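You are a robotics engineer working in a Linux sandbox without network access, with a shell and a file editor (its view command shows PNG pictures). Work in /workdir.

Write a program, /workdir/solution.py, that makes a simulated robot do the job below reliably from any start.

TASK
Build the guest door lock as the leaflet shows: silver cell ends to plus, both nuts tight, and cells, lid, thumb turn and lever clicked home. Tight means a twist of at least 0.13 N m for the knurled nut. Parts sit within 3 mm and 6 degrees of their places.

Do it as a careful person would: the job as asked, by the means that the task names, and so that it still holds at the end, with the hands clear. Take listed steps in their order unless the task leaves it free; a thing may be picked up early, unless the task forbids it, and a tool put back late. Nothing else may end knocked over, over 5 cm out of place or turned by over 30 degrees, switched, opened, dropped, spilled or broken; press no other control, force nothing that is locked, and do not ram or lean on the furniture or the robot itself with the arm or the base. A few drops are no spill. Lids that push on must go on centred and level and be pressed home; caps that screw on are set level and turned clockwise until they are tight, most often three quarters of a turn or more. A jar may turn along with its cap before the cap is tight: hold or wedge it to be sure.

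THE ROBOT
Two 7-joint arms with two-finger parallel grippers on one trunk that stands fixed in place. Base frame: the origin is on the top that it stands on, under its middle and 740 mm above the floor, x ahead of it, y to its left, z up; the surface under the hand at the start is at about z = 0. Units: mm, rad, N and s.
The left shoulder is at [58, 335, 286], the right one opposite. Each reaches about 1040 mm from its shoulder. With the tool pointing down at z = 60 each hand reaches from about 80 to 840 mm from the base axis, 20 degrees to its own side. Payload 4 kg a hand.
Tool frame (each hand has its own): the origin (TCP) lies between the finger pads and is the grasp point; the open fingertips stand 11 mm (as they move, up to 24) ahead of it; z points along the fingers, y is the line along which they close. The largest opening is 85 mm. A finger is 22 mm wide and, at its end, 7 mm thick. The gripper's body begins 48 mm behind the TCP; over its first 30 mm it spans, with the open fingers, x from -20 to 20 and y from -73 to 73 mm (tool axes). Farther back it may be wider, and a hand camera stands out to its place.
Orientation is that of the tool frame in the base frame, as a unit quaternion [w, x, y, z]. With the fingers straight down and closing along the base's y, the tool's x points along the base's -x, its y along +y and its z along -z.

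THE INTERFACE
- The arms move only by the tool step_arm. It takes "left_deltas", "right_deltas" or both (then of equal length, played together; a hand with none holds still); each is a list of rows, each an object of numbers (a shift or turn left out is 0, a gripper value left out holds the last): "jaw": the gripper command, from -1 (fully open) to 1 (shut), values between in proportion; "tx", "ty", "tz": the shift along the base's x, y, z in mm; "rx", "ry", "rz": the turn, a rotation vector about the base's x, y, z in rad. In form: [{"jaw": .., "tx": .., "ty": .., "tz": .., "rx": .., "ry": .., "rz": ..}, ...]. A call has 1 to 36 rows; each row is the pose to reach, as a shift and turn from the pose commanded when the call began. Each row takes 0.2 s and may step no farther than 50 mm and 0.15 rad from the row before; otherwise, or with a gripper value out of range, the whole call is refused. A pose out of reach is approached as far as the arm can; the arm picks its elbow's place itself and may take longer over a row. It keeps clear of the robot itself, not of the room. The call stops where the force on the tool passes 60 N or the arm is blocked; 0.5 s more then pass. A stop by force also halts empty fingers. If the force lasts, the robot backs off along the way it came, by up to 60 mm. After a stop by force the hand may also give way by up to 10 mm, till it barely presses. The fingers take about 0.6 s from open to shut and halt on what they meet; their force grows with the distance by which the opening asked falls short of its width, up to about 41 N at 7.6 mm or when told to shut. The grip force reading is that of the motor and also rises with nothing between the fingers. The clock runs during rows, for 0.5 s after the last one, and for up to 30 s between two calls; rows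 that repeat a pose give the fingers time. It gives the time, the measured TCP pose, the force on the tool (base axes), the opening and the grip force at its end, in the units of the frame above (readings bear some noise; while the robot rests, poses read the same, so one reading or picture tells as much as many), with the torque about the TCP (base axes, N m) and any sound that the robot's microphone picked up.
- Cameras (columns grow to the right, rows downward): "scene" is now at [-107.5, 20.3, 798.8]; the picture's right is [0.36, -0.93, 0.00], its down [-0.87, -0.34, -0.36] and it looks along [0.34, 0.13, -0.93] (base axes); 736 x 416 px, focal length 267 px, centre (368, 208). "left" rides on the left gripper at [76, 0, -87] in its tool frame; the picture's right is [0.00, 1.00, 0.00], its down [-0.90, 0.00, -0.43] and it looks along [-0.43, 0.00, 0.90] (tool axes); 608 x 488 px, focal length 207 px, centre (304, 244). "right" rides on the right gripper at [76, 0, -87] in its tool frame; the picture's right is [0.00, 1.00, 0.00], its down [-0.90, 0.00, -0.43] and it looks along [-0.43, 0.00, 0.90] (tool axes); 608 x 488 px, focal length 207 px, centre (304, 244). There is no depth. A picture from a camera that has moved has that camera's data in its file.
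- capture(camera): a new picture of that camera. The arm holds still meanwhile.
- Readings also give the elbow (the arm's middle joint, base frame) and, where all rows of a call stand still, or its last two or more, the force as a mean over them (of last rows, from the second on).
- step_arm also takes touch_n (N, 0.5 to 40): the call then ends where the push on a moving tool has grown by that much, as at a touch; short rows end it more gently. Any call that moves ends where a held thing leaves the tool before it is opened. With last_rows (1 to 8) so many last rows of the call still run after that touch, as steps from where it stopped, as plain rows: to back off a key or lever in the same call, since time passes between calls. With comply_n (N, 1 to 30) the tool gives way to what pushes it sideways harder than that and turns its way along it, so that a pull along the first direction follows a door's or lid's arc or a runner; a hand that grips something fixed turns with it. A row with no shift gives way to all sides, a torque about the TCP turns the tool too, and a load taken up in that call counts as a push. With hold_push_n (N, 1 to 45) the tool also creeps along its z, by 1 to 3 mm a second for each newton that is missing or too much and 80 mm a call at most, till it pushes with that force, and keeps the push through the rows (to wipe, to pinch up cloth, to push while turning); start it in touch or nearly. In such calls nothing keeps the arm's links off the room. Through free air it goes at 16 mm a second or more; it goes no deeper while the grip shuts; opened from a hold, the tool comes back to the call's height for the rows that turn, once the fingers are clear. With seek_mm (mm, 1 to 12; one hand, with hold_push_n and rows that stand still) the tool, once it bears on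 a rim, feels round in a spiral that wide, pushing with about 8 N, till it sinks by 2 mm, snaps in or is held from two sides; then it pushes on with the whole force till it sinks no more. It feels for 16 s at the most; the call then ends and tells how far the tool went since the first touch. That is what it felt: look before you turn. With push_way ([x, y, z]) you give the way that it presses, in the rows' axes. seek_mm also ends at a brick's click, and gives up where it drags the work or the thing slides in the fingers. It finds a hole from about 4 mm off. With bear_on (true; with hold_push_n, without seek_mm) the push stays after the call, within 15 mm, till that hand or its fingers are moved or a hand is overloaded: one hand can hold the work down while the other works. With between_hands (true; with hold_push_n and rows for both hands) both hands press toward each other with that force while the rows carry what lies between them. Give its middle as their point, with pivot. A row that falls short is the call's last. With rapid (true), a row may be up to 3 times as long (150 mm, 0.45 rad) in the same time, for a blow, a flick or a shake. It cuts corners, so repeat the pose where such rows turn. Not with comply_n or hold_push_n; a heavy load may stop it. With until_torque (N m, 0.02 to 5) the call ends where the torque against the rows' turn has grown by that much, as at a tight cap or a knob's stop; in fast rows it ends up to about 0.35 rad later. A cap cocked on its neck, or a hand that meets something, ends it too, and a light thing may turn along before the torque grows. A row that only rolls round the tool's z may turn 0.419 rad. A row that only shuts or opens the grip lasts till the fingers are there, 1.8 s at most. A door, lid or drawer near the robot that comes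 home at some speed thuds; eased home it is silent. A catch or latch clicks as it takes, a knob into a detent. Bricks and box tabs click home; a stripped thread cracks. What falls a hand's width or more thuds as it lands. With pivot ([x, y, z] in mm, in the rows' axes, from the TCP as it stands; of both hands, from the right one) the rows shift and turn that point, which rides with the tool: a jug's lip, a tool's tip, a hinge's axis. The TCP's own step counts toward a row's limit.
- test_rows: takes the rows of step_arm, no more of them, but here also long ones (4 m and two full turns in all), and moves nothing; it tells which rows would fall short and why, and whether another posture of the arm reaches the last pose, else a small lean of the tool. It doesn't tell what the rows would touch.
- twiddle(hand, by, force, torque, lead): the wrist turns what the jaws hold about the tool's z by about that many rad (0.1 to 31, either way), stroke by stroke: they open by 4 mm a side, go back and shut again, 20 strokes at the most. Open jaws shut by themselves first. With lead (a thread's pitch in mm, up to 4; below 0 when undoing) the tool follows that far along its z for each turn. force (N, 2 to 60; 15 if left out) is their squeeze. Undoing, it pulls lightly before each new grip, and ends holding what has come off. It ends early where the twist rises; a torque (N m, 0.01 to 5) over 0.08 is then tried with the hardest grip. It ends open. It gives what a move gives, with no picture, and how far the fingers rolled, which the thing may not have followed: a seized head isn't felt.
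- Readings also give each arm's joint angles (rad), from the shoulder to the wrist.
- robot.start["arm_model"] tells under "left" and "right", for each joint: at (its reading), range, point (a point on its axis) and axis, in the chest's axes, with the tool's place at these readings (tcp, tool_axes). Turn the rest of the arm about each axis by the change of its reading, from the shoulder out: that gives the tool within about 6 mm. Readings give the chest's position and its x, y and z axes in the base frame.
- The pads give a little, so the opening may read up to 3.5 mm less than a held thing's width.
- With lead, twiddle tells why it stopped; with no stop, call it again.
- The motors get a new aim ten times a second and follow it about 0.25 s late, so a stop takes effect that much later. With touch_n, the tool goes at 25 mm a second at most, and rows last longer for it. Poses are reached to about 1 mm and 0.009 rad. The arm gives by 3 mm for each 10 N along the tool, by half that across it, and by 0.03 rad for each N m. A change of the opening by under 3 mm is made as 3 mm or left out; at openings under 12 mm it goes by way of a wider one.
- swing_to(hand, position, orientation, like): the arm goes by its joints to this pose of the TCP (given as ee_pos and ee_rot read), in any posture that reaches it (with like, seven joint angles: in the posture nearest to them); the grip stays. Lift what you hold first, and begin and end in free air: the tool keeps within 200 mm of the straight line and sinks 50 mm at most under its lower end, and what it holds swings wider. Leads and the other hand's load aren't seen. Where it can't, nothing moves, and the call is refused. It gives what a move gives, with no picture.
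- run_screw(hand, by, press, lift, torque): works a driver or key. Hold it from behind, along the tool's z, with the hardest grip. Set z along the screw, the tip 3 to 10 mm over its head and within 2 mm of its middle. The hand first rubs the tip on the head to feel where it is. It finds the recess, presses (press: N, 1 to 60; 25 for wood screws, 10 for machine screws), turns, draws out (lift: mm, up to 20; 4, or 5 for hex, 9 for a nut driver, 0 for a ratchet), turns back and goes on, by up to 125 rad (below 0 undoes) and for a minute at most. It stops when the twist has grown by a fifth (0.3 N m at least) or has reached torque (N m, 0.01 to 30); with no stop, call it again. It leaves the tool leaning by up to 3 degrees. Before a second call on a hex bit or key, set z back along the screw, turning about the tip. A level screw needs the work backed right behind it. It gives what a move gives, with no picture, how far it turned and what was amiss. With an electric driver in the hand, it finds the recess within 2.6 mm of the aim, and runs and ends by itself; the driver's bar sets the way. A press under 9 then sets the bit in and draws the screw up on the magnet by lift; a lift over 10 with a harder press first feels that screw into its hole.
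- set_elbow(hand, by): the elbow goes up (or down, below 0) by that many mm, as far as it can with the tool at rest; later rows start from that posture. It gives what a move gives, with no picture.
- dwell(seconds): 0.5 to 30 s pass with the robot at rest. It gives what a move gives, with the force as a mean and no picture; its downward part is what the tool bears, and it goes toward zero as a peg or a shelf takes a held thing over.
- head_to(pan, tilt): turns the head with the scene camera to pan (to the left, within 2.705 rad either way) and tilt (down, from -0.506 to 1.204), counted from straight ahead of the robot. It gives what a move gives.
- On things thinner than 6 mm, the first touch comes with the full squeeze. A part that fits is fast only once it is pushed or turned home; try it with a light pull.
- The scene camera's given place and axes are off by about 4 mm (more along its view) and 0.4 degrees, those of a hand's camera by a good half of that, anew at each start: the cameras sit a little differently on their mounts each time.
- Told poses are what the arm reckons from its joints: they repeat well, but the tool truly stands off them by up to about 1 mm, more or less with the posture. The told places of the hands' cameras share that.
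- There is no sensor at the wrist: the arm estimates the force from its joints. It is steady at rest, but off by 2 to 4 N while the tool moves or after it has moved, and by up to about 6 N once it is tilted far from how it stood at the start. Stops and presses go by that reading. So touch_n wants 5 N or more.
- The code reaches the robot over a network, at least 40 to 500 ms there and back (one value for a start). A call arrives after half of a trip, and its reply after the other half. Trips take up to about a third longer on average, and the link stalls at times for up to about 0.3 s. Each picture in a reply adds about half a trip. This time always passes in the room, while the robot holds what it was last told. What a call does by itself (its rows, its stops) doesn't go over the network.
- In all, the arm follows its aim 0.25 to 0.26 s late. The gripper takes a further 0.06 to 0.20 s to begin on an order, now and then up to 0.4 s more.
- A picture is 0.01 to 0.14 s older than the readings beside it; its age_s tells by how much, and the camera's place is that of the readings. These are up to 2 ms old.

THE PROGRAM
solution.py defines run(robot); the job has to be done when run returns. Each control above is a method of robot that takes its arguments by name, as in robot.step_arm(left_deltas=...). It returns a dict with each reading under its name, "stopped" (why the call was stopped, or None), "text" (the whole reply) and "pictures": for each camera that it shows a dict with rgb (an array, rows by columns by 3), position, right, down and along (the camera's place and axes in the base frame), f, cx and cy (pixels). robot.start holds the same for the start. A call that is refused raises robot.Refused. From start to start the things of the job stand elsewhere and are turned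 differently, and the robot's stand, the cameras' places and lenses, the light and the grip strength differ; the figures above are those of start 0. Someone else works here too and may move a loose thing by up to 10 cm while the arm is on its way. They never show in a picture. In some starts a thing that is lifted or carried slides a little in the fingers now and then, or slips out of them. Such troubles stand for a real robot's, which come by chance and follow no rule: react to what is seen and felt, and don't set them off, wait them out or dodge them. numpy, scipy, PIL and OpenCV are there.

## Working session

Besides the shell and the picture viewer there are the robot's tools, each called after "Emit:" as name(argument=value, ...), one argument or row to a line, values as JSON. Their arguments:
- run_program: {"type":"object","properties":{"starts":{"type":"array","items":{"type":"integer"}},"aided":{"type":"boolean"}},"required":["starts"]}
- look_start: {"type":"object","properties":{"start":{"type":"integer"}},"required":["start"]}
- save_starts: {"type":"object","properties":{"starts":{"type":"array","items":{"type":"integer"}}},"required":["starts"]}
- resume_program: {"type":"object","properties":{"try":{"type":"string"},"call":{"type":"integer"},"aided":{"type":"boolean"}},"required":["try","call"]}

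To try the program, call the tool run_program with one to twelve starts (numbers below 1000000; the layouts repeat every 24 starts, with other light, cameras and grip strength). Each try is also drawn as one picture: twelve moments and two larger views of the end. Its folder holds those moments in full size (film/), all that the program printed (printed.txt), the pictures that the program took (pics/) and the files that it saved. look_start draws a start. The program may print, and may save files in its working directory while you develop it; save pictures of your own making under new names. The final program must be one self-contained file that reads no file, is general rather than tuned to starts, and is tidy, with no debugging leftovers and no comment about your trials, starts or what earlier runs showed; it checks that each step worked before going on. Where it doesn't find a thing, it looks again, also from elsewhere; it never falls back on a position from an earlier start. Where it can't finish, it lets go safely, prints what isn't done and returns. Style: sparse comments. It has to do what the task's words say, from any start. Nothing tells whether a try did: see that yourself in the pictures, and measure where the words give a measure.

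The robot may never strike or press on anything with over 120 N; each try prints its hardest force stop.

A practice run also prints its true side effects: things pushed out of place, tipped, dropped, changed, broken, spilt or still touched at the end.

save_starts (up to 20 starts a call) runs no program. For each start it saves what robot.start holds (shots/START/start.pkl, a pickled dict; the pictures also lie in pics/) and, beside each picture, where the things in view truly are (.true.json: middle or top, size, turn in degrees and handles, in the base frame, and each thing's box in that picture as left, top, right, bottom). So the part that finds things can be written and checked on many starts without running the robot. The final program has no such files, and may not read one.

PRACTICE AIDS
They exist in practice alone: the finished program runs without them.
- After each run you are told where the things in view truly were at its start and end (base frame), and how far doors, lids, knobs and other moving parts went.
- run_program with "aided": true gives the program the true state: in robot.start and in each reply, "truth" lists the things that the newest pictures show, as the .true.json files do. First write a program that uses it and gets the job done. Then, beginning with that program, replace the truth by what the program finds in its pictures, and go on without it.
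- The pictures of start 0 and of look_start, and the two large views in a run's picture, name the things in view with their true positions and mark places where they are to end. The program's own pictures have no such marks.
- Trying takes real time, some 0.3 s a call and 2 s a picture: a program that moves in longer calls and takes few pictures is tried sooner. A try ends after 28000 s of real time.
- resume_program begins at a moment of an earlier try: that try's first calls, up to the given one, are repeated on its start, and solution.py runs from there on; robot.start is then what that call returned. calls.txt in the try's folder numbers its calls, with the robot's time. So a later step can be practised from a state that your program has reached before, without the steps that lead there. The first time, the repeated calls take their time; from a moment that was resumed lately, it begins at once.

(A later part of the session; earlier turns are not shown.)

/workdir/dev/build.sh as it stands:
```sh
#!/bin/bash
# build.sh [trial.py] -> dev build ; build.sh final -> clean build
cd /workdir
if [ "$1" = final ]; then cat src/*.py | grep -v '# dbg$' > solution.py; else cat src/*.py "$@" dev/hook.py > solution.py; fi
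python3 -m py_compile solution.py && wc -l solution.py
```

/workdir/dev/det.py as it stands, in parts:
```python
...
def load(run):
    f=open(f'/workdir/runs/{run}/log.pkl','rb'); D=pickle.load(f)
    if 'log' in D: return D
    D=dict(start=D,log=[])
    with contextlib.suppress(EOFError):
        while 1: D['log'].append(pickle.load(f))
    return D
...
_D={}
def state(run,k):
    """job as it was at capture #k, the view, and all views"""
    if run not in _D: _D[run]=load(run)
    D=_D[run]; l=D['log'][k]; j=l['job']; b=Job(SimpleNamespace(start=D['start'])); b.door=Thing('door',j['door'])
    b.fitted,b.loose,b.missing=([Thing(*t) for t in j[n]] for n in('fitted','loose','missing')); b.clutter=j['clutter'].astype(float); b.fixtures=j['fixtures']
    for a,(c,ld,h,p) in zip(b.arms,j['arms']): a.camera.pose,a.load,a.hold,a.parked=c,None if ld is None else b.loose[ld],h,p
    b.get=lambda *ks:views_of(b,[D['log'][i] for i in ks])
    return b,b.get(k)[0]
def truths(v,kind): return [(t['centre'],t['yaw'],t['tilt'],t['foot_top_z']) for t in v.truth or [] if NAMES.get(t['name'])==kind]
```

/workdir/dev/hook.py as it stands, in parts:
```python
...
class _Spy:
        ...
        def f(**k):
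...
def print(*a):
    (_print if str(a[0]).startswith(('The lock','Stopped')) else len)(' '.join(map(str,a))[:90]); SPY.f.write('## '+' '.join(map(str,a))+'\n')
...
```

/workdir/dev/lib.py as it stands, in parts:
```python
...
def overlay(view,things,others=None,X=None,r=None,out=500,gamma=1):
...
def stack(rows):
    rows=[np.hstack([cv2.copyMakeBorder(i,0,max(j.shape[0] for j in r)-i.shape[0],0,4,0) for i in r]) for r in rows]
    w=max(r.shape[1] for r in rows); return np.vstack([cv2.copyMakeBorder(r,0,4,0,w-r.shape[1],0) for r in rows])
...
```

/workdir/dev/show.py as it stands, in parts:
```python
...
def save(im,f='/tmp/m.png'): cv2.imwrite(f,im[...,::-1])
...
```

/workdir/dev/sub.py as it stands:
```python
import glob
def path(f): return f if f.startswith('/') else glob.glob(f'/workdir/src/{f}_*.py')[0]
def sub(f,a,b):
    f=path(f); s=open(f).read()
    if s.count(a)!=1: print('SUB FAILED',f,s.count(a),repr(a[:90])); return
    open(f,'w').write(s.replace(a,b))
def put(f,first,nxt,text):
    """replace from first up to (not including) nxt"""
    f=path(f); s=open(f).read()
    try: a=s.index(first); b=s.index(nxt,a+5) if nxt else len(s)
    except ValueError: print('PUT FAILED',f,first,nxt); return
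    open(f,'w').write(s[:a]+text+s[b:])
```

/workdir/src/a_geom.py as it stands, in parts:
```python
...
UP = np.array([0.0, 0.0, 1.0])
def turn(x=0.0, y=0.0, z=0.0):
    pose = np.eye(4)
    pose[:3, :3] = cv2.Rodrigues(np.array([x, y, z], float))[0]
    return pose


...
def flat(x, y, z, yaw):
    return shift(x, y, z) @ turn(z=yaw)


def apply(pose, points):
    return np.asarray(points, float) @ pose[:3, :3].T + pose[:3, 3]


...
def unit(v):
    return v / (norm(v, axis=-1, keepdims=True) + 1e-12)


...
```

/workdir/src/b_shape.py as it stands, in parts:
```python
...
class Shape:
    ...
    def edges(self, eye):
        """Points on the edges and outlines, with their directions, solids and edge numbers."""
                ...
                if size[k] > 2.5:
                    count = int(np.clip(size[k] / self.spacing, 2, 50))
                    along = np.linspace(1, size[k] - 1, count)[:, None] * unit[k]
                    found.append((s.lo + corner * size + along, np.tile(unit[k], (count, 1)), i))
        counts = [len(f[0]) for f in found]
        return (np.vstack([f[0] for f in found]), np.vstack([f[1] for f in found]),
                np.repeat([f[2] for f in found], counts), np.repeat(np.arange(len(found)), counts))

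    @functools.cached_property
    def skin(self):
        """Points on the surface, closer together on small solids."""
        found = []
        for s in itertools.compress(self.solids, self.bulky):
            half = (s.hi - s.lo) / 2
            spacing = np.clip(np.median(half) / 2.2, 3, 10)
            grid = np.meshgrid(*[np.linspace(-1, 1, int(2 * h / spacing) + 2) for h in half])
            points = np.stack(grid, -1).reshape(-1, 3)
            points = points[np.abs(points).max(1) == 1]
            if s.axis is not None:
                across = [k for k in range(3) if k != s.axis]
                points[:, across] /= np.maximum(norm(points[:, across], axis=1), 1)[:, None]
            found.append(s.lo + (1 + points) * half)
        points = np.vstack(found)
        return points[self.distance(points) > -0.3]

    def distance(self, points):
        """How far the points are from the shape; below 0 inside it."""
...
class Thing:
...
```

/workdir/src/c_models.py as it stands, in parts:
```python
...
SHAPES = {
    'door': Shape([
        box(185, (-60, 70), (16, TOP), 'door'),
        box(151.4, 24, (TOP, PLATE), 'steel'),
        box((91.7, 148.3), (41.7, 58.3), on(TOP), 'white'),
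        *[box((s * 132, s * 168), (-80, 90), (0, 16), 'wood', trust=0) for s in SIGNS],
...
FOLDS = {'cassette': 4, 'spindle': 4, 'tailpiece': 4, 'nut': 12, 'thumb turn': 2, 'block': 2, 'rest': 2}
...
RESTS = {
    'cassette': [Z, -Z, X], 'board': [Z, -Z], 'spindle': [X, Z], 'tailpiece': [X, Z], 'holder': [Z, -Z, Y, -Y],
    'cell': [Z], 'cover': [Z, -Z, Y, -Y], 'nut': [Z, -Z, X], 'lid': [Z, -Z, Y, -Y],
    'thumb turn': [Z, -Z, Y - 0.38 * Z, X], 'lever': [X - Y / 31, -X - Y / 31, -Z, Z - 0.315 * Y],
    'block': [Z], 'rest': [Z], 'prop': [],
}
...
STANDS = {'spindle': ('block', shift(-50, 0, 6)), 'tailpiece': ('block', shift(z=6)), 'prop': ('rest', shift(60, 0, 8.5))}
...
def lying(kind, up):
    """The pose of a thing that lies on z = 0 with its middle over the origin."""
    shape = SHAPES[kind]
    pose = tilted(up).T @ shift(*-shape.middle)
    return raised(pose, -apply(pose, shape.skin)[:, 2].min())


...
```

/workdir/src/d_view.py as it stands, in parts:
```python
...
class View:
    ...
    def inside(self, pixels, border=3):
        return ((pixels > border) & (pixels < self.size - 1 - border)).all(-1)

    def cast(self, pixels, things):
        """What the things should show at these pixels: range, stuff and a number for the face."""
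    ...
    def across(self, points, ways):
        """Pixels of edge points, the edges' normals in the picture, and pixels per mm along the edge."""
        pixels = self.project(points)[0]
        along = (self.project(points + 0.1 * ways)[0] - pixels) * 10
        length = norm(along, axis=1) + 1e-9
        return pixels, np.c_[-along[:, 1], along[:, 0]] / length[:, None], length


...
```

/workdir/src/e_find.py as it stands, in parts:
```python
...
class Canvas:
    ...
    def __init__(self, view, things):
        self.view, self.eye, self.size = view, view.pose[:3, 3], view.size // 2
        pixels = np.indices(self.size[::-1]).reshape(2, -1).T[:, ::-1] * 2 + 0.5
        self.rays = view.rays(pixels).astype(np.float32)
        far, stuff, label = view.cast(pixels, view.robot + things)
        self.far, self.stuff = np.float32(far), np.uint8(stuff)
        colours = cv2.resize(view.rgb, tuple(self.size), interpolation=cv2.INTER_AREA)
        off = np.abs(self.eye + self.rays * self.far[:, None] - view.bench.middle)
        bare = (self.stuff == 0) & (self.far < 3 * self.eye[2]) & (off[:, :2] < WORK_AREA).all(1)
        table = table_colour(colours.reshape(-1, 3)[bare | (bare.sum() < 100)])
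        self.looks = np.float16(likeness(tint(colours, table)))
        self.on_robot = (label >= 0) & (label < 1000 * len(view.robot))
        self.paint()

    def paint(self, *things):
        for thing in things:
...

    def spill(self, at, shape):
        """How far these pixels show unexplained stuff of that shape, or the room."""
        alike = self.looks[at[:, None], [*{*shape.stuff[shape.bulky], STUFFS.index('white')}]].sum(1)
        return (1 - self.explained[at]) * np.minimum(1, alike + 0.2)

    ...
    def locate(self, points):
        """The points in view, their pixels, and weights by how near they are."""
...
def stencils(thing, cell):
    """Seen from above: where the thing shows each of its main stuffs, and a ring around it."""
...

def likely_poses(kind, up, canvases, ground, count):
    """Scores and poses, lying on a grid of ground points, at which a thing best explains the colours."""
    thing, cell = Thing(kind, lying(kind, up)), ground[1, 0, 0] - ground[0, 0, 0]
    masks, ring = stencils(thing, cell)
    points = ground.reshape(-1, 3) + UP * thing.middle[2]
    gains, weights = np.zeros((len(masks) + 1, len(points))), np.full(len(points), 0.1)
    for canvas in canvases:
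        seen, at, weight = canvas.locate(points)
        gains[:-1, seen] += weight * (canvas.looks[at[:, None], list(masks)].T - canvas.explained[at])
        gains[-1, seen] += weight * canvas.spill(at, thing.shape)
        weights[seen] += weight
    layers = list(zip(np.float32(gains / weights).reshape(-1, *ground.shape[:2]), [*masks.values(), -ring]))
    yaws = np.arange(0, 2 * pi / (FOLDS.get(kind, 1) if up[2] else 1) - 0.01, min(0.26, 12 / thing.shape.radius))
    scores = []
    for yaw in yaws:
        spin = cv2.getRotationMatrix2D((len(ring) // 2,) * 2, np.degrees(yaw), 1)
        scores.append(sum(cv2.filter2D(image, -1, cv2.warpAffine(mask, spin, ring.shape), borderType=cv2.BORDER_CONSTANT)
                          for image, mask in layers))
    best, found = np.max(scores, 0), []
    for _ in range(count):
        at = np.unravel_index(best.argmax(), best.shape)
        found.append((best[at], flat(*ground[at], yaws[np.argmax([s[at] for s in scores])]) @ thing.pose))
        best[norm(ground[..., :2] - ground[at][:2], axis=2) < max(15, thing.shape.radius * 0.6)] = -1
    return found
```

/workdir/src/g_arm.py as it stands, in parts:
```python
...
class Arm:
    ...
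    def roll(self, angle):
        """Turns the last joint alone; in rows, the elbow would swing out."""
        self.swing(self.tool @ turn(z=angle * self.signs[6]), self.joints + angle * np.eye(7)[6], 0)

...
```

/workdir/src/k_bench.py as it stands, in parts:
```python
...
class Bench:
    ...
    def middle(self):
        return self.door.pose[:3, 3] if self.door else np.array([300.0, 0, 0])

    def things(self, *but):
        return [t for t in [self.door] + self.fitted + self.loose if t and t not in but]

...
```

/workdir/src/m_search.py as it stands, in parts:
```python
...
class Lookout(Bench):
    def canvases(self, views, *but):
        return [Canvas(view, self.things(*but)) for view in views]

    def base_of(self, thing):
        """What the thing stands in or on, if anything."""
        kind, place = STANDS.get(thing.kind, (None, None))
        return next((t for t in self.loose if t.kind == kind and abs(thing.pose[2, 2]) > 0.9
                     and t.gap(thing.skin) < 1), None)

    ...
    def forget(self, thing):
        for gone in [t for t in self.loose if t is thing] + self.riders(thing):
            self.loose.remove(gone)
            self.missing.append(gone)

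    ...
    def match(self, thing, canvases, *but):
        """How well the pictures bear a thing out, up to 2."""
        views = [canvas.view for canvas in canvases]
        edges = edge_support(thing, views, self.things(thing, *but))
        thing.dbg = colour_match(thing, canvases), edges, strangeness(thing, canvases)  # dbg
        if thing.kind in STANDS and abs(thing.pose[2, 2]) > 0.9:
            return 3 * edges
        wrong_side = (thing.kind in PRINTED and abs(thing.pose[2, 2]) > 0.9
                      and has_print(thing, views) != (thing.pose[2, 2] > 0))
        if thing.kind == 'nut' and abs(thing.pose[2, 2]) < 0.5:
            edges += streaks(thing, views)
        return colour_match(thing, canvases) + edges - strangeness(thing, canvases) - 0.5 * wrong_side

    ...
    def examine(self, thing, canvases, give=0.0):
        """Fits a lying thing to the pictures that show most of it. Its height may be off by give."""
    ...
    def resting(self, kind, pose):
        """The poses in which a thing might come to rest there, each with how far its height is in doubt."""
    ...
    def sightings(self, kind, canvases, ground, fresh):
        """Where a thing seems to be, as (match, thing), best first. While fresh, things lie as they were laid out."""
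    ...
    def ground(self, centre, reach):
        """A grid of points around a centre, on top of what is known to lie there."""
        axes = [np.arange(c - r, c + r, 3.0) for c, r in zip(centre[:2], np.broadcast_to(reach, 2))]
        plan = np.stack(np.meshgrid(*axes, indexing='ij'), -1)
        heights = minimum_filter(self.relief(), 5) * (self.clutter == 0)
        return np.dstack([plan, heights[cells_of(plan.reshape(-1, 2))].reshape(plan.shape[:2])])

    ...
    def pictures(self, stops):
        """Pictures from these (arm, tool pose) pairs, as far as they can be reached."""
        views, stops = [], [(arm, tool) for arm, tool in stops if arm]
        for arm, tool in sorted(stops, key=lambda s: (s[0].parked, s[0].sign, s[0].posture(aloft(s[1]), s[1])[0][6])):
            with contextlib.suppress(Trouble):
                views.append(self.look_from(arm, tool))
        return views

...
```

View /tmp/m.png

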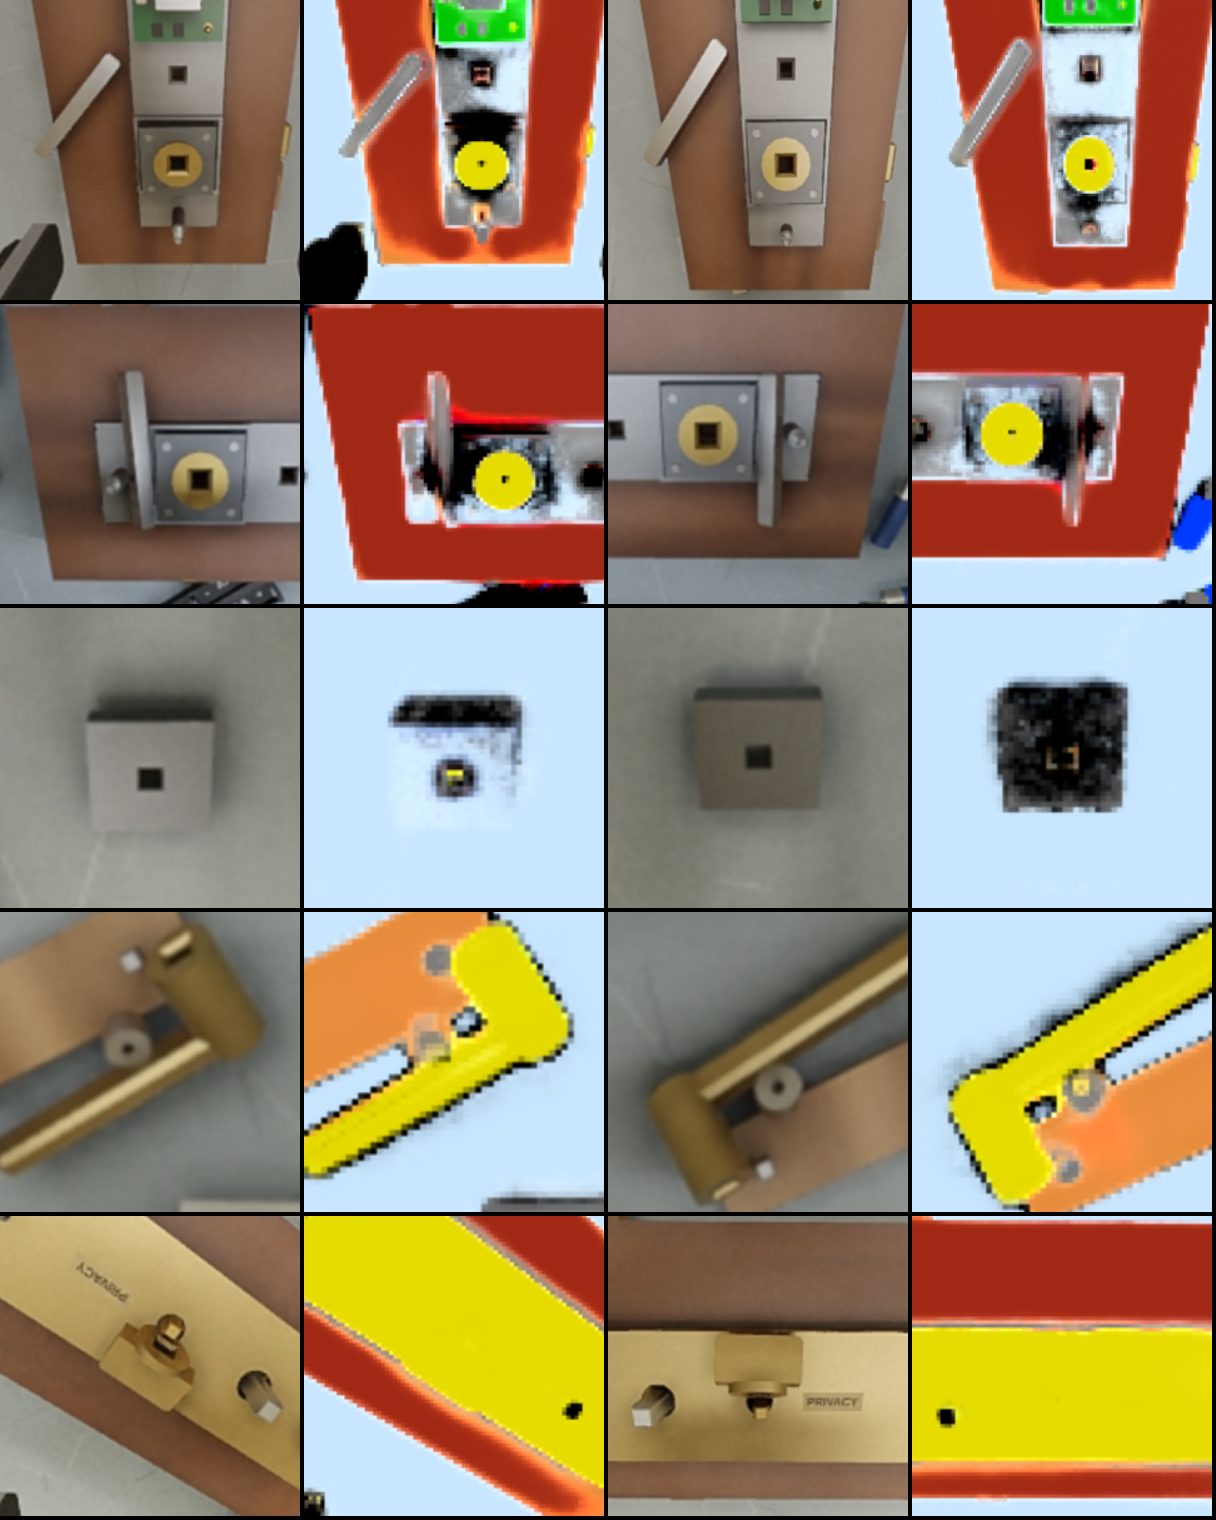

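```bash
cd /workdir/dev; export OMP_NUM_THREADS=1; ./build.sh >/dev/null; cat lib.py | head -14; cat > cases.py <<'EOF'
from det import *
import det
CASES=[('035_start289',(37,38),'spindle',(350,25,65)),('035_start291',(28,29),'spindle',(305,81,71)),('035_start292',(25,26),'cassette',(398,-57,7)),('035_start294',(92,93),'nut',(526,-403,8)),('035_start298',(95,96),'thumb turn',(311,-291,95))]
def case(i):
    run,ks,kind,P=CASES[i]; b,v=state(run,ks[0]); V=b.get(*ks); det._D.clear()
    if not any(t.kind==kind for t in b.missing): b.forget(next(t for t in b.loose if t.kind==kind))
    return b,V,kind,np.array(P,float)
EOF
./p <<'EOF'
from cases import *
import time
R=[]
for i in range(5):
    b,V,kind,P=case(i); C=b.canvases(V); t0=time.time()
    print(i,kind,truths(V[0],kind),[t.kind for t in b.missing])
    S=b.sightings(kind,C,b.ground(P,170),False)
    print('  ',[(round(q,2),(t.middle-P).round(),np.round(t.dbg,2)) for q,t in S[:3]],round(time.time()-t0))
    F=[]
    for up in RESTS[kind]:
        for yaw in np.arange(0,2*pi/(FOLDS.get(kind,1) if up[2] else 1),.3):
            for pose,give in b.resting(kind,flat(*P[:2],0,yaw)@lying(kind,up)):
                t=Thing(kind,pose); q=b.examine(t,C,give); F.append((t.dbg[1],q,t))
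    F.sort(key=lambda f:-f[0])
    print('   near truth',[(round(q,2),(t.middle-P).round(),t.pose[2,:3].round(1),np.round(t.dbg,2)) for e,q,t in F[:3]])
    R.append([overlay(v,[F[0][2]],b.things(),P,45,240) for v in V])
save(stack([sum(R[:3],[]),sum(R[3:],[])]))
EOF
```

```text
import glob, sys, pickle, json
sys.path.insert(0,'/workdir/dev')
for _f in sorted(glob.glob('/workdir/src/*.py')):
    exec(compile(open(_f).read(),_f,'exec'))
from show import mont, save
trace=print
SPY=SimpleNamespace(off=lambda p:'')
Lookout.log=[]
np.set_printoptions(precision=2,suppress=True,linewidth=170)
def quat(q,p):
    T=np.eye(4); T[:3,:3]=Rotation.from_quat([*q[1:],q[0]]).as_matrix(); T[:3,3]=p; return T
class FakeArm:
    def __init__(s): s.camera=SimpleNamespace(pose=MOUNT.copy()); s.opening=85.1
    mount=property(lambda s:s.camera.pose,lambda s,v:setattr(s.camera,'pose',v))
0 spindle [([350.0, 25.0, 65.0], -42.0, 90, [61.0, 69.0])] ['spindle']
   [(np.float64(1.23), array([-0., -0., -0.]), array([0.58, 0.7 , 0.04])), (np.float64(1.09), array([-48., -52.,  52.]), array([0.01, 0.41, 0.15])), (np.float64(0.48), array([-46.,  11.,  47.]), array([-0.16,  0.19,  0.2 ]))] 2
   near truth [(np.float64(1.28), array([ 0.,  0., -0.]), array([ 1.,  0., -0.]), array([0.59, 0.73, 0.04])), (np.float64(1.28), array([ 0., -0., -1.]), array([ 1. , -0.1,  0. ]), array([0.61, 0.71, 0.05])), (np.float64(1.26), array([-0., -0., -0.]), array([ 1.,  0., -0.]), array([0.6 , 0.71, 0.04]))]
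1 spindle [([305.0, 81.0, 71.0], 93.0, 90, [65.0, 76.0])] ['spindle']
   [(np.float64(0.66), array([ -6., -90.,  36.]), array([-0.31,  0.27,  0.1 ])), (np.float64(0.38), array([28.,  0., 24.]), array([-0.64,  0.15,  0.06])), (np.float64(0.18), array([ 58.,  12., -20.]), array([-0.67,  0.19,  0.03]))] 2
   near truth [(np.float64(0.66), array([-1., -3., -3.]), array([ 1., -0., -0.]), array([0.06, 0.75, 0.14])), (np.float64(0.66), array([-1., -3., -3.]), array([ 1., -0.,  0.]), array([0.06, 0.75, 0.14])), (np.float64(0.66), array([-1., -3., -3.]), array([1., 0., 0.]), array([0.06, 0.75, 0.14]))]
2 cassette [([398.0, -61.0, 7.0], 0.0, 180, [0.0, 14.0])] ['cassette']
   [(np.float64(0.64), array([-0., -4., -0.]), array([0.18, 0.55, 0.01]))] 0
   near truth [(np.float64(0.72), array([-0., -4., -0.]), array([-0., -0., -1.]), array([0.18, 0.55, 0.01])), (np.float64(0.72), array([-0., -4., -0.]), array([-0., -0., -1.]), array([0.18, 0.55, 0.01])), (np.float64(0.72), array([-0., -4., -0.]), array([-0., -0., -1.]), array([0.18, 0.55, 0.01]))]
3 nut [([552.0, -570.0, 7.0], 179.0, 0, [0.0, 14.0]), ([515.0, -412.0, 14.0], 50.0, 152, [2.0, 26.0])] ['nut']
   [] 0
   near truth [(np.float64(0.73), array([-7., -6., 12.]), array([ 0.2,  0. , -1. ]), array([0.14, 0.68, 0.09])), (np.float64(0.71), array([-7., -6., 11.]), array([ 0.2,  0.1, -1. ]), array([0.13, 0.67, 0.09])), (np.float64(0.94), array([-9., -8., -1.]), array([-0.,  0., -1.]), array([0.42, 0.58, 0.06]))]
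4 thumb turn [([311.0, -291.0, 95.0], 89.0, 107, [81.0, 110.0])] ['thumb turn']
   [(np.float64(0.32), array([-11.,  41.,  28.]), array([0.18, 0.37, 0.1 ]))] 28
   near truth [(np.float64(0.54), array([-0., -0.,  1.]), array([-0. ,  0.9, -0.4]), array([0.05, 0.53, 0.04])), (np.float64(0.54), array([-0., -0.,  1.]), array([-0. ,  0.9, -0.4]), array([0.05, 0.52, 0.04])), (np.float64(0.48), array([ 2., -2.,  3.]), array([ 0., -0.,  1.]), array([0.05, 0.48, 0.04]))]
```

View /tmp/m.png

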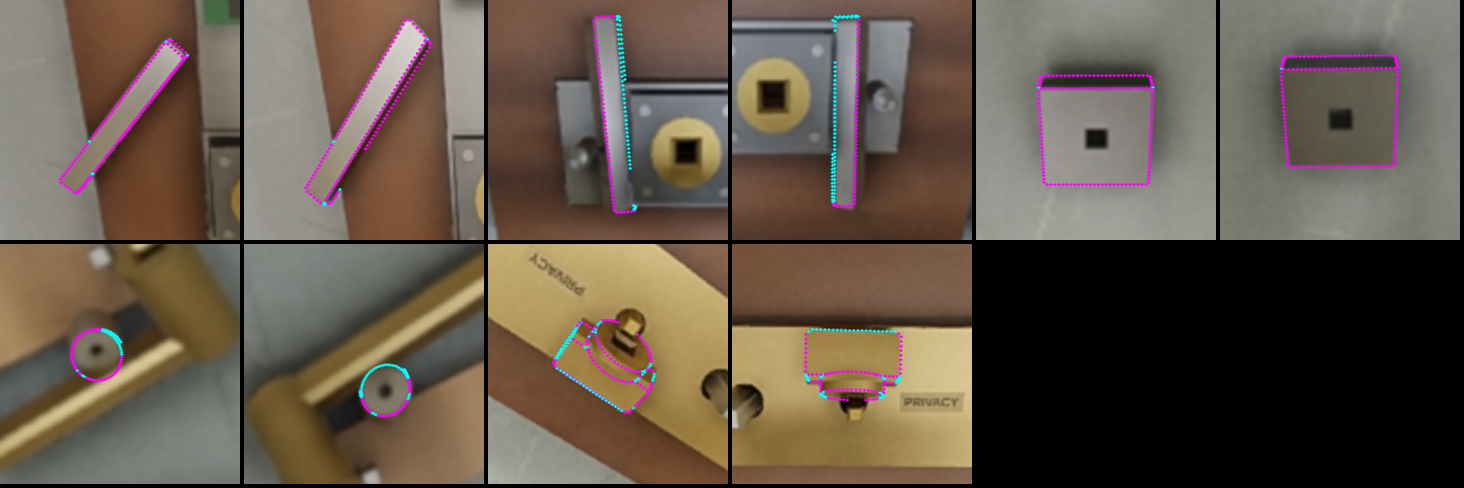

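```bash
cd /workdir/dev; export OMP_NUM_THREADS=1; ./p <<'EOF'
from sub import *
sub('e',"        self.paint()\n\n    def paint","        self.faces = np.float32(label).reshape(self.size[::-1])\n        self.paint()\n\n    def paint")
sub('e',"    def spill(self, at, shape):",'''    @functools.cached_property
    def new_edges(self):
        """How clear the edges are that the known things do not explain, across each of eight directions."""
        dx, dy = (cv2.Sobel(self.view.rgb, -1, *order) / 4 for order in ((1, 0), (0, 1)))
        slopes = np.array([norm(dx * np.cos(angle) + dy * np.sin(angle), axis=2) for angle in np.arange(8) * pi / 8])
        clear = np.maximum(slopes - np.roll(slopes, 4, 0), 0) ** 2
        known = cv2.morphologyEx(self.faces, cv2.MORPH_GRADIENT, np.ones((3, 3))) + self.on_robot.reshape(self.faces.shape)
        known = cv2.resize(known, tuple(self.view.size), interpolation=cv2.INTER_NEAREST) > 0
        return np.float16(maximum_filter(clear / (clear + 100) * ~known, (1, 3, 3)))

    def spill(self, at, shape):''')
put('e',"def likely_poses",None,'''def colour_scores(thing, canvases, ground, yaws):
    """How well the thing explains the colours, at each yaw and ground point."""
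    masks, ring = stencils(thing, ground[1, 0, 0] - ground[0, 0, 0])
    points = ground.reshape(-1, 3) + UP * thing.middle[2]
    gains, weights = np.zeros((len(masks) + 1, len(points))), np.full(len(points), 0.1)
    for canvas in canvases:
        seen, at, weight = canvas.locate(points)
        gains[:-1, seen] += weight * (canvas.looks[at[:, None], list(masks)].T - canvas.explained[at])
        gains[-1, seen] += weight * canvas.spill(at, thing.shape)
        weights[seen] += weight
    layers = list(zip(np.float32(gains / weights).reshape(-1, *ground.shape[:2]), [*masks.values(), -ring]))
    spins = [cv2.getRotationMatrix2D((len(ring) // 2,) * 2, np.degrees(yaw), 1) for yaw in yaws]
    return [sum(cv2.filter2D(image, -1, cv2.warpAffine(mask, spin, ring.shape), borderType=cv2.BORDER_CONSTANT)
                for image, mask in layers) for spin in spins]


def upper_edges(thing):
    """Some points on the edges that a thing shows from above, and their directions."""
    eye = thing.middle + 1e4 * UP
    points, ways, *_ = thing.shape.edges(apply(inv(thing.pose), eye))
    points, ways = apply(thing.pose, points), ways @ thing.pose[:3, :3].T
    keep = (np.abs(ways[:, 2]) < 0.7) & (points[:, 2] > thing.middle[2] - 1)
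    keep[thing.cast(eye, unit(points - eye), norm(points - eye, axis=1) - 1.5)[0]] = False
    keep = np.flatnonzero(keep)[::keep.sum() // 50 + 1]
    return points[keep], ways[keep]


def novelty(points, ways, canvases):
    """The share of a set of edge points, or of each of many, that lies on edges which nothing known explains."""
    total = 0.0
    for canvas in canvases:
        pixels, normal, _ = canvas.view.across(points.reshape(-1, 3), np.broadcast_to(ways, points.shape).reshape(-1, 3))
        x, y = np.clip(pixels + 0.5, 0, canvas.view.size - 1).astype(int).T
        way = np.rint(np.arctan2(normal[:, 1], normal[:, 0]) * 8 / pi).astype(int) % 8
        total += np.float32(canvas.new_edges[way, y, x]) * canvas.view.inside(pixels)
    return total.reshape(points.shape[:-1]).mean(-1) / len(canvases)


def edge_scores(thing, canvases, ground, yaws):
    """How well the thing explains the edges, at each yaw and ground point."""
    points, ways = upper_edges(thing)
    return [novelty(ground[:, :, None] + apply(turn(z=yaw), points), apply(turn(z=yaw), ways), canvases) for yaw in yaws]


def likely_poses(kind, up, canvases, ground, count, by_edges=False):
    """Scores and poses, lying on a grid of ground points, at which a thing best explains the pictures."""
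    thing = Thing(kind, lying(kind, up))
    step = min(0.26, (6 if by_edges else 12) / thing.shape.radius)
    yaws = np.arange(0, 2 * pi / (FOLDS.get(kind, 1) if up[2] else 1) - 0.01, step)
    scores = (edge_scores if by_edges else colour_scores)(thing, canvases, ground, yaws)
    best, found = np.max(scores, 0), []
    for _ in range(count):
        at = np.unravel_index(best.argmax(), best.shape)
        found.append((best[at], flat(*ground[at], yaws[np.argmax([s[at] for s in scores])]) @ thing.pose))
        best[norm(ground[..., :2] - ground[at][:2], axis=2) < max(15, thing.shape.radius * 0.6)] = -1
    return found
''')
sub('m',"        if thing.kind in STANDS and abs(thing.pose[2, 2]) > 0.9:\n            return 3 * edges","        if self.base_of(thing):\n            return 3 * edges")
EOF
./p <<'EOF'
from cases import *
import time
for i in range(5):
    b,V,kind,P=case(i); C=b.canvases(V); t0=time.time(); G=b.ground(P+[20,-13,0],110)
    seeds=sorted([s for up in RESTS[kind] for s in likely_poses(kind,up,C,G,3,True)],key=lambda s:-s[0])
    print(i,kind,round(time.time()-t0))
    for sc,seed in seeds[:6]:
        out=[]
        for pose,give in b.resting(kind,seed):
            t=Thing(kind,pose); q=b.examine(t,C,give); out.append((round(float(novelty(*upper_edges(t),C)),2),np.round(t.dbg,2),(t.middle-P).round()))
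        print('   %.2f'%sc,(apply(seed,SHAPES[kind].middle)-P).round(),seed[2,:3].round(1),*max(out,key=lambda o:o[0]+o[1][1]))
EOF
```

```text
0 spindle 3
   0.89 [ 0.  0. -0.] [1. 0. 0.] 0.87 [0.6  0.71 0.04] [-0. -0. -0.]
   0.73 [114.  12. -61.] [1. 0. 0.] 0.72 [-0.93  0.38  0.01] [114.  14. -61.]
   0.70 [123.  36. -61.] [1. 0. 0.] 0.15 [-0.59  0.36  0.01] [131.  28. -61.]
   0.49 [ 18.  21. -30.] [ 0. -0.  1.] 0.61 [0.49 0.29 0.15] [ 19.  22. -30.]
   0.45 [-54.   0.  35.] [ 0. -0.  1.] 0.34 [-0.2   0.12  0.26] [-54.  -0.  39.]
   0.38 [ 69.  -3. -30.] [ 0. -0.  1.] 0.36 [-0.9   0.05  0.01] [ 71.  -3. -30.]
1 spindle 2
   0.85 [ 0. -3. -3.] [1. 0. 0.] 0.88 [0.06 0.75 0.14] [-1. -3. -3.]
   0.60 [-75. -48. -25.] [ 0. -0.  1.] 0.06 [-0.55  0.33  0.05] [-68. -44. -36.]
   0.58 [24.  0. -7.] [1. 0. 0.] 0.63 [-0.25  0.51  0.13] [19. -2. -3.]
   0.58 [-24.  -3.  -3.] [1. 0. 0.] 0.61 [-0.29  0.36  0.18] [-19.  -4.  -3.]
   0.48 [-84. -18. -36.] [ 0. -0.  1.] 0.14 [-0.74  0.3   0.07] [-85. -25. -36.]
   0.46 [ -6. -12.  40.] [ 0. -0.  1.] 0.45 [-0.21  0.26  0.15] [ -6. -12.  40.]
2 cassette 3
   0.75 [ 0. -3. -0.] [ 0. -0. -1.] 0.76 [0.18 0.55 0.01] [-0. -4. -0.]
   0.68 [111.  12.  13.] [1. 0. 0.] 0.52 [-0.01  0.24  0.5 ] [103.  13.  13.]
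   0.65 [105.  -6.  13.] [1. 0. 0.] 0.43 [-0.09  0.22  0.53] [102.  -3.  13.]
   0.61 [105. -24.  13.] [1. 0. 0.] 0.35 [-0.13  0.18  0.47] [ 97. -25.  13.]
   0.54 [129. -15.   0.] [ 0. -0.  1.] 0.43 [-0.1   0.2   0.68] [125.  -8.  -0.]
   0.52 [129. -12.  -0.] [ 0. -0. -1.] 0.5 [-0.15  0.24  0.73] [130. -12.  -0.]
3 nut 3
   0.75 [72. 15.  0.] [1. 0. 0.] 0.72 [0.66 0.37 0.36] [72. 14.  0.]
   0.74 [93. 27.  0.] [1. 0. 0.] 0.55 [0.7  0.48 0.48] [93. 17.  0.]
   0.70 [-3. 15.  0.] [1. 0. 0.] 0.68 [-0.02  0.27  0.07] [-4. 15.  0.]
   0.62 [-6. -6.  7.] [ 0. -0.  1.] 0.62 [0.1  0.68 0.1 ] [-6. -6. 12.]
   0.61 [87. 33. -1.] [ 0. -0. -1.] 0.33 [0.4  0.24 0.71] [82. 26. -1.]
   0.61 [87. 33. -1.] [ 0. -0.  1.] 0.4 [0.4  0.28 0.71] [80. 29. -1.]
4 thumb turn 5
   0.74 [0. 0. 1.] [ 0.   0.9 -0.4] 0.75 [0.06 0.53 0.04] [-0. -0.  1.]
   0.54 [-12. -24.   3.] [ 0. -0.  1.] 0.46 [0.01 0.22 0.01] [-12. -23.   3.]
   0.53 [-9.  0.  3.] [ 0. -0.  1.] 0.47 [0.06 0.4  0.01] [-4. -2. 13.]
   0.48 [ 12.  -3. -23.] [ 0. -0.  1.] 0.48 [-0.36  0.48  0.02] [ 11.   0. -23.]
   0.47 [-9. -6.  9.] [1. 0. 0.] 0.34 [0.04 0.24 0.  ] [-17.  -6.   9.]
   0.47 [0. 0. 3.] [ 0. -0. -1.] 0.48 [0.03 0.27 0.02] [-0. -0.  3.]
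```

```bash
cd /workdir; awk '/look near \[ 237.67/{f=1} f' runs/035_start291/trace.txt | grep -v '^##   ' | head -48 | sed -E 's/ +/ /g' | cut -c1-175
```

```text
## look near [ 237.67 -736.04 35. ]
253 t706.5 step_ l p[134.4, -109.8, 210.7] F[-0.1, -0.9, -1.4] w85.1 g0.1 ey165.0 
254 t710.6 swing l p[526.5, 236.3, 649.8] F[-1.3, -2.0, -1.4] w85.1 g0.0 ey326.9 
255 t722.6 swing r p[327.3, -686.7, 210.4] F[0.5, 0.4, 1.3] w85.1 g0.0 ey-465.0 
256 t724.4 step_ r p[326.9, -686.1, 169.6] F[0.4, 1.0, 2.1] w85.1 g0.1 ey-480.9 
257 capture right #61
258 t726.4 step_ r p[327.4, -686.2, 209.5] F[-0.1, 1.5, 1.0] w85.1 g0.0 ey-465.0 
259 t737.0 swing r p[247.6, -686.8, 210.3] F[-0.1, -0.1, 1.5] w85.1 g0.1 ey-452.0 
260 t738.7 step_ r p[246.4, -685.8, 169.8] F[-0.9, -0.2, 2.8] w85.1 g0.1 ey-471.2 
261 capture right #62
262 t741.7 step_ r p[246.5, -686.1, 210.6] F[-1.0, 0.2, 0.8] w85.1 g0.0 ey-450.1 
263 t743.3 step_ r p[171.6, -742.1, 209.2] F[1.5, 0.1, 1.1] w85.1 g0.0 ey-481.9 
264 t745.0 step_ r p[172.2, -741.5, 140.4] F[1.1, 0.3, 1.4] w85.1 g0.1 ey-516.0 
265 capture right #63
266 t747.2 step_ r p[172.1, -741.8, 209.6] F[1.2, -1.0, 0.8] w85.1 g0.0 ey-479.1 
267 t752.0 swing r p[526.1, -235.4, 650.0] F[-0.6, 0.4, 0.7] w85.1 g0.1 ey-331.1 
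268 t757.8 swing r p[161.6, -731.6, 209.9] F[1.7, -0.8, 1.7] w85.1 g0.0 ey-487.0 
269 t759.5 step_ r p[162.9, -732.5, 139.8] F[0.0, 0.4, 3.0] w85.1 g0.2 ey-527.0 
270 capture right #64
## plan spindle direct right 0.3 lean 0.00 0.00 22 [ 106.83 -862.23 74.71] [294.78 51.15 118.93] TRUE[198.2 943.2 36. ] yaw93.0 tilt90 z[65.0, 76.0]
271 t763.2 step_ r p[161.7, -732.2, 210.5] F[-0.2, -0.3, 0.9] w85.1 g0.0 ey-486.1 
272 t769.0 swing r p[526.3, -234.7, 649.8] F[1.2, 0.5, 2.3] w85.1 g0.2 ey-330.0 
273 t774.3 swing r p[106.2, -862.5, 209.8] F[0.2, 0.7, 1.8] w85.1 g0.1 ey-569.0 
274 t776.3 step_ r p[107.4, -861.4, 111.3] F[-1.0, 0.8, 1.0] w85.1 g0.1 ey-607.1 
275 capture right #65
## spindle: it is not where it was
## look near [ 112.96 -867.82 35.01]
276 t780.0 step_ r p[107.9, -861.9, 210.2] F[1.2, -0.4, 2.1] w85.1 g0.0 ey-570.0 
277 t785.4 swing r p[526.4, -235.1, 648.9] F[-1.4, -2.1, 3.5] w85.1 g0.0 ey-331.9 
278 t795.9 swing r p[153.2, -727.7, 209.4] F[0.5, 0.6, 1.2] w85.1 g0.0 ey-465.2 
279 t797.5 step_ r p[152.6, -727.7, 170.6] F[-1.3, -0.3, 1.4] w85.1 g0.0 ey-488.0 
280 capture right #66
281 t799.3 step_ r p[153.0, -728.1, 210.8] F[0.5, 0.6, 1.0] w85.1 g0.2 ey-465.9 
282 t804.2 swing r p[526.8, -234.5, 649.0] F[1.5, 1.0, 2.3] w85.1 g0.0 ey-328.9 
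283 t812.6 swing r p[79.6, -705.4, 210.4] F[1.3, 0.9, 1.8] w85.1 g0.0 ey-443.1 
284 t814.3 step_ r p[80.1, -705.2, 169.1] F[0.3, 0.5, 2.3] w85.1 g0.0 ey-467.0 
285 capture right #67
## look all over spindle
286 t817.0 step_ r p[80.0, -704.6, 210.5] F[0.3, 1.4, 0.8] w85.1 g0.0 ey-441.0 
287 t827.0 swing r p[194.7, -530.2, 210.0] F[0.9, -0.6, 0.6] w85.1 g0.1 ey-324.0 
288 t828.5 step_ r p[194.8, -530.3, 209.8] F[0.9, 0.0, 1.1] w85.1 g0.1 ey-323.2 
289 capture right #68
290 t834.7 swing r p[425.1, -50.4, 210.0] F[0.2, 0.6, 0.4] w85.1 g0.2 ey-224.1 
291 t836.3 step_ r p[424.3, -50.3, 210.1] F[1.0, 0.6, 0.5] w85.1 g0.0 ey-225.1 
292 capture right #69
293 t839.7 swing r p[424.6, -290.8, 209.8] F[-0.3, 0.6, 2.4] w85.1 g0.1 ey-323.1 
294 t841.2 step_ r p[424.7, -290.3, 209.8] F[-0.3, 0.7, 2.4] w85.1 g0.1 ey-323.1 
295 capture right #70
```

```bash
cd /workdir/dev; export OMP_NUM_THREADS=1; ./p <<'EOF'
from det import *
D=load('035_start291'); last=None
for k,l in enumerate(D['log']):
    for t in l['truth'] or []:
        if 'binder' in t['name']:
            c=(t['centre'],t['yaw'],t.get('size'))
            if c!=last: print(k,l['n'],l['tag'],c); last=c
            kk=k
print(kk)
from PIL import Image
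l=D['log'][20]; j=l['job']; im=np.dstack([j['fixtures']*120,np.clip(j['clutter'].astype(float)*3,0,255),0*j['fixtures']]).astype('u1')[::-1,::-1]
sc=D['log'][0]['pic']['rgb'][...,:3]
save(stack([[cv2.resize(im,None,fx=2,fy=2,interpolation=0)],[np.ascontiguousarray(sc)]]))
EOF
grep -nE 'F\[[^]]*[ \[]-?([89]|[0-9]{2})\.[0-9]' ../runs/035_start291/trace.txt | grep -v TOUCH | sed -E 's/ +/ /g' | cut -c1-140 | head -20; grep '^##' ../runs/035_start291/trace.txt | awk '/plan cover/{f=1} f' | sed -E 's/ +/ /g' | cut -c1-150 | head -24
```

```text
5 21 None ([660.0, -670.0, 159.0], -86.0, [78.0, 285.0, 318.0])
51 215 spindle ([617.0, -698.0, 159.0], -67.0, [78.0, 285.0, 318.0])
89 370 spindle ([593.0, -734.0, 159.0], -56.0, [78.0, 285.0, 318.0])
101
81:75 t217.4 step_ r {'hold_push_n': 10, 'seek_mm': 4, 'push_way': [0, 0, -1]} p[295.0, 52.2, 92.1] F[2.4, -1.2, 11.3] w40.1 g32.9 ey-132.9 
112:100 t304.7 step_ l {'hold_push_n': 10, 'seek_mm': 4, 'push_way': [0, 0, -1]} p[294.0, -29.7, 100.0] F[2.3, -0.2, 9.9] w19.9 g32.1 ey153.
602:532 t1583.3 step_ l {'hold_push_n': 10, 'seek_mm': 4, 'push_way': [0, 0, -1]} p[294.4, -119.7, 90.4] F[1.2, -0.8, 8.5] w44.5 g32.7 ey99.
826:717 t2068.2 step_ l p[294.1, 14.2, 92.2] F[1.1, 9.6, -2.4] w56.0 g33.3 ey160.9 
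914:792 t2307.3 step_ l {'hold_push_n': 10, 'seek_mm': 4, 'push_way': [0, 0, -1]} p[293.0, 13.3, 91.9] F[1.7, 8.2, 5.0] w56.0 g32.6 ey182.0 
944:822 t2354.3 step_ l p[295.3, 13.0, 93.3] F[-1.1, 8.6, -2.6] w56.0 g32.8 ey190.0 
994:862 t2520.7 step_ r {'hold_push_n': 10, 'seek_mm': 4, 'push_way': [0, 0, -1]} p[292.8, 12.5, 91.5] F[0.5, 2.4, 10.9] w56.0 g32.7 ey-166.
1022:890 t2565.0 step_ r p[294.3, 12.9, 94.6] F[0.9, 9.3, -2.7] w56.0 g32.3 ey-165.9 
1114:969 t2829.2 step_ r {'hold_push_n': 10, 'seek_mm': 4, 'push_way': [0, 0, -1]} p[293.1, 37.7, 94.4] F[-9.6, 6.0, 8.3] w56.0 g32.9 ey-157
1155:1007 t2911.8 step_ r {'hold_push_n': 10, 'seek_mm': 4, 'push_way': [0, 0, -1]} p[291.9, 38.1, 92.9] F[2.5, 10.9, 5.5] w56.4 g32.7 ey-15
1183:1035 t2956.4 step_ r p[293.9, 38.3, 96.7] F[0.4, 10.3, -3.7] w56.0 g32.7 ey-149.1 
1263:1105 t3194.3 step_ r p[294.3, 15.6, 94.1] F[-0.1, 9.0, -3.6] w56.0 g32.9 ey-107.8 
1303:1142 t3265.5 step_ r p[293.7, 16.2, 93.3] F[0.0, 8.0, -3.0] w56.0 g32.3 ey-98.9 
## plan cover direct left 1.0 lean 0.00 0.00 70 [491.2 -4.85 25.36] [294.78 12.85 86.1 ] TRUE[ 0.8 -0.1 0.5] yaw85.0 tilt0 z[0.0, 26.0]
## confirm cover 1.87 [0.97 0.9 0. ] [-0.2 -0.05 -0. -0. ] [1.86] TRUE[0.8 0.1 0.5] yaw85.0 tilt0 z[0.0, 26.0]
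## at [-0.33 0.19 0.16 -0.01 0. 0. ]
## DROP cover [451.69 -9.98 112.42]
## cover: it slipped out
## look near [451.69 -9.98 112.42]
## found cover [473.49 -8.08 12.77] up [-0. -0. 1.] [0.95 0.87 0. ] TRUE[0.5 0.1 0.2] yaw85.0 tilt0 z[0.0, 26.0]
## closer cover [473.54 -8.09 12.57] up [ 0. -0. 1.] [0.96 0.87 0. ] TRUE[0.5 0.1 0.4] yaw85.0 tilt0 z[0.0, 26.0]
## plan cover direct left 1.2 lean 0.00 0.00 70 [473.54 -8.09 25.4 ] [294.78 12.85 86.1 ] TRUE[0.5 0.1 0.4] yaw85.0 tilt0 z[0.0, 26.0]
## confirm cover 1.74 [0.96 0.79 0. ] [-0.12 0.1 -0.04 0. ] [1.74] TRUE[0.6 0.2 0.5] yaw85.0 tilt0 z[0.0, 26.0]
## at [ 0.25 -0.59 0.76 -0. 0.01 0. ]
## in hand [-0.23 -0.13 -0.15 -0.19 0.1 0.06] [0.68, 0.68] TRUE[0.1 0.2 0.4] yaw-90.0 tilt0 z[129.0, 155.0]
## heights [8.15 7.25 8.75 7.85 7.25 7.45 7.85 7.35 8.55 8.35 7.35 7.35 7.35 7.45 7.25 7.65] [ 1.18 -0.03] [-0.1 3.4 -1.3]
## again
## in hand [-0.07 0.22 -0.86 -0.13 0.72 -0.11] [0.5, 0.67] TRUE[-0.4 0.5 -0. ] yaw-90.0 tilt3 z[123.0, 160.0]
## heights [7.89 6.89 7.29 6.89 6.69 7.19 6.99 7.09 8.09 7.69 6.89 6.79 6.89 6.49 6.79 7.09] [1.34 0.21] [ 0.2 0.2 -1.3]
## again
## cover: it does not go in
## look near [482.52 -12.13 13.03]
## found cover [482.89 -12.74 12.85] up [ 0. -0. 1.] [0.96 0.85 0.02] TRUE[0.1 0.7 0.1] yaw-90.0 tilt0 z[0.0, 26.0]
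## closer cover [482.94 -12.68 12.57] up [ 0. -0. 1.] [0.96 0.85 0.01] TRUE[0.1 0.7 0.4] yaw-90.0 tilt0 z[0.0, 26.0]
## plan cover direct left 0.4 lean 0.00 0.00 70 [482.94 -12.68 25.41] [294.78 12.85 86.1 ] TRUE[0.1 0.7 0.4] yaw-90.0 tilt0 z[0.0, 26.0]
## confirm cover 1.79 [0.97 0.82 0. ] [-0.21 0.11 0.03 0. ] [1.79] TRUE[-0. 0.5 0.4] yaw-90.0 tilt0 z[0.0, 26.0]
## at [ 0.04 0.25 -0.16 -0. 0. 0. ]
```

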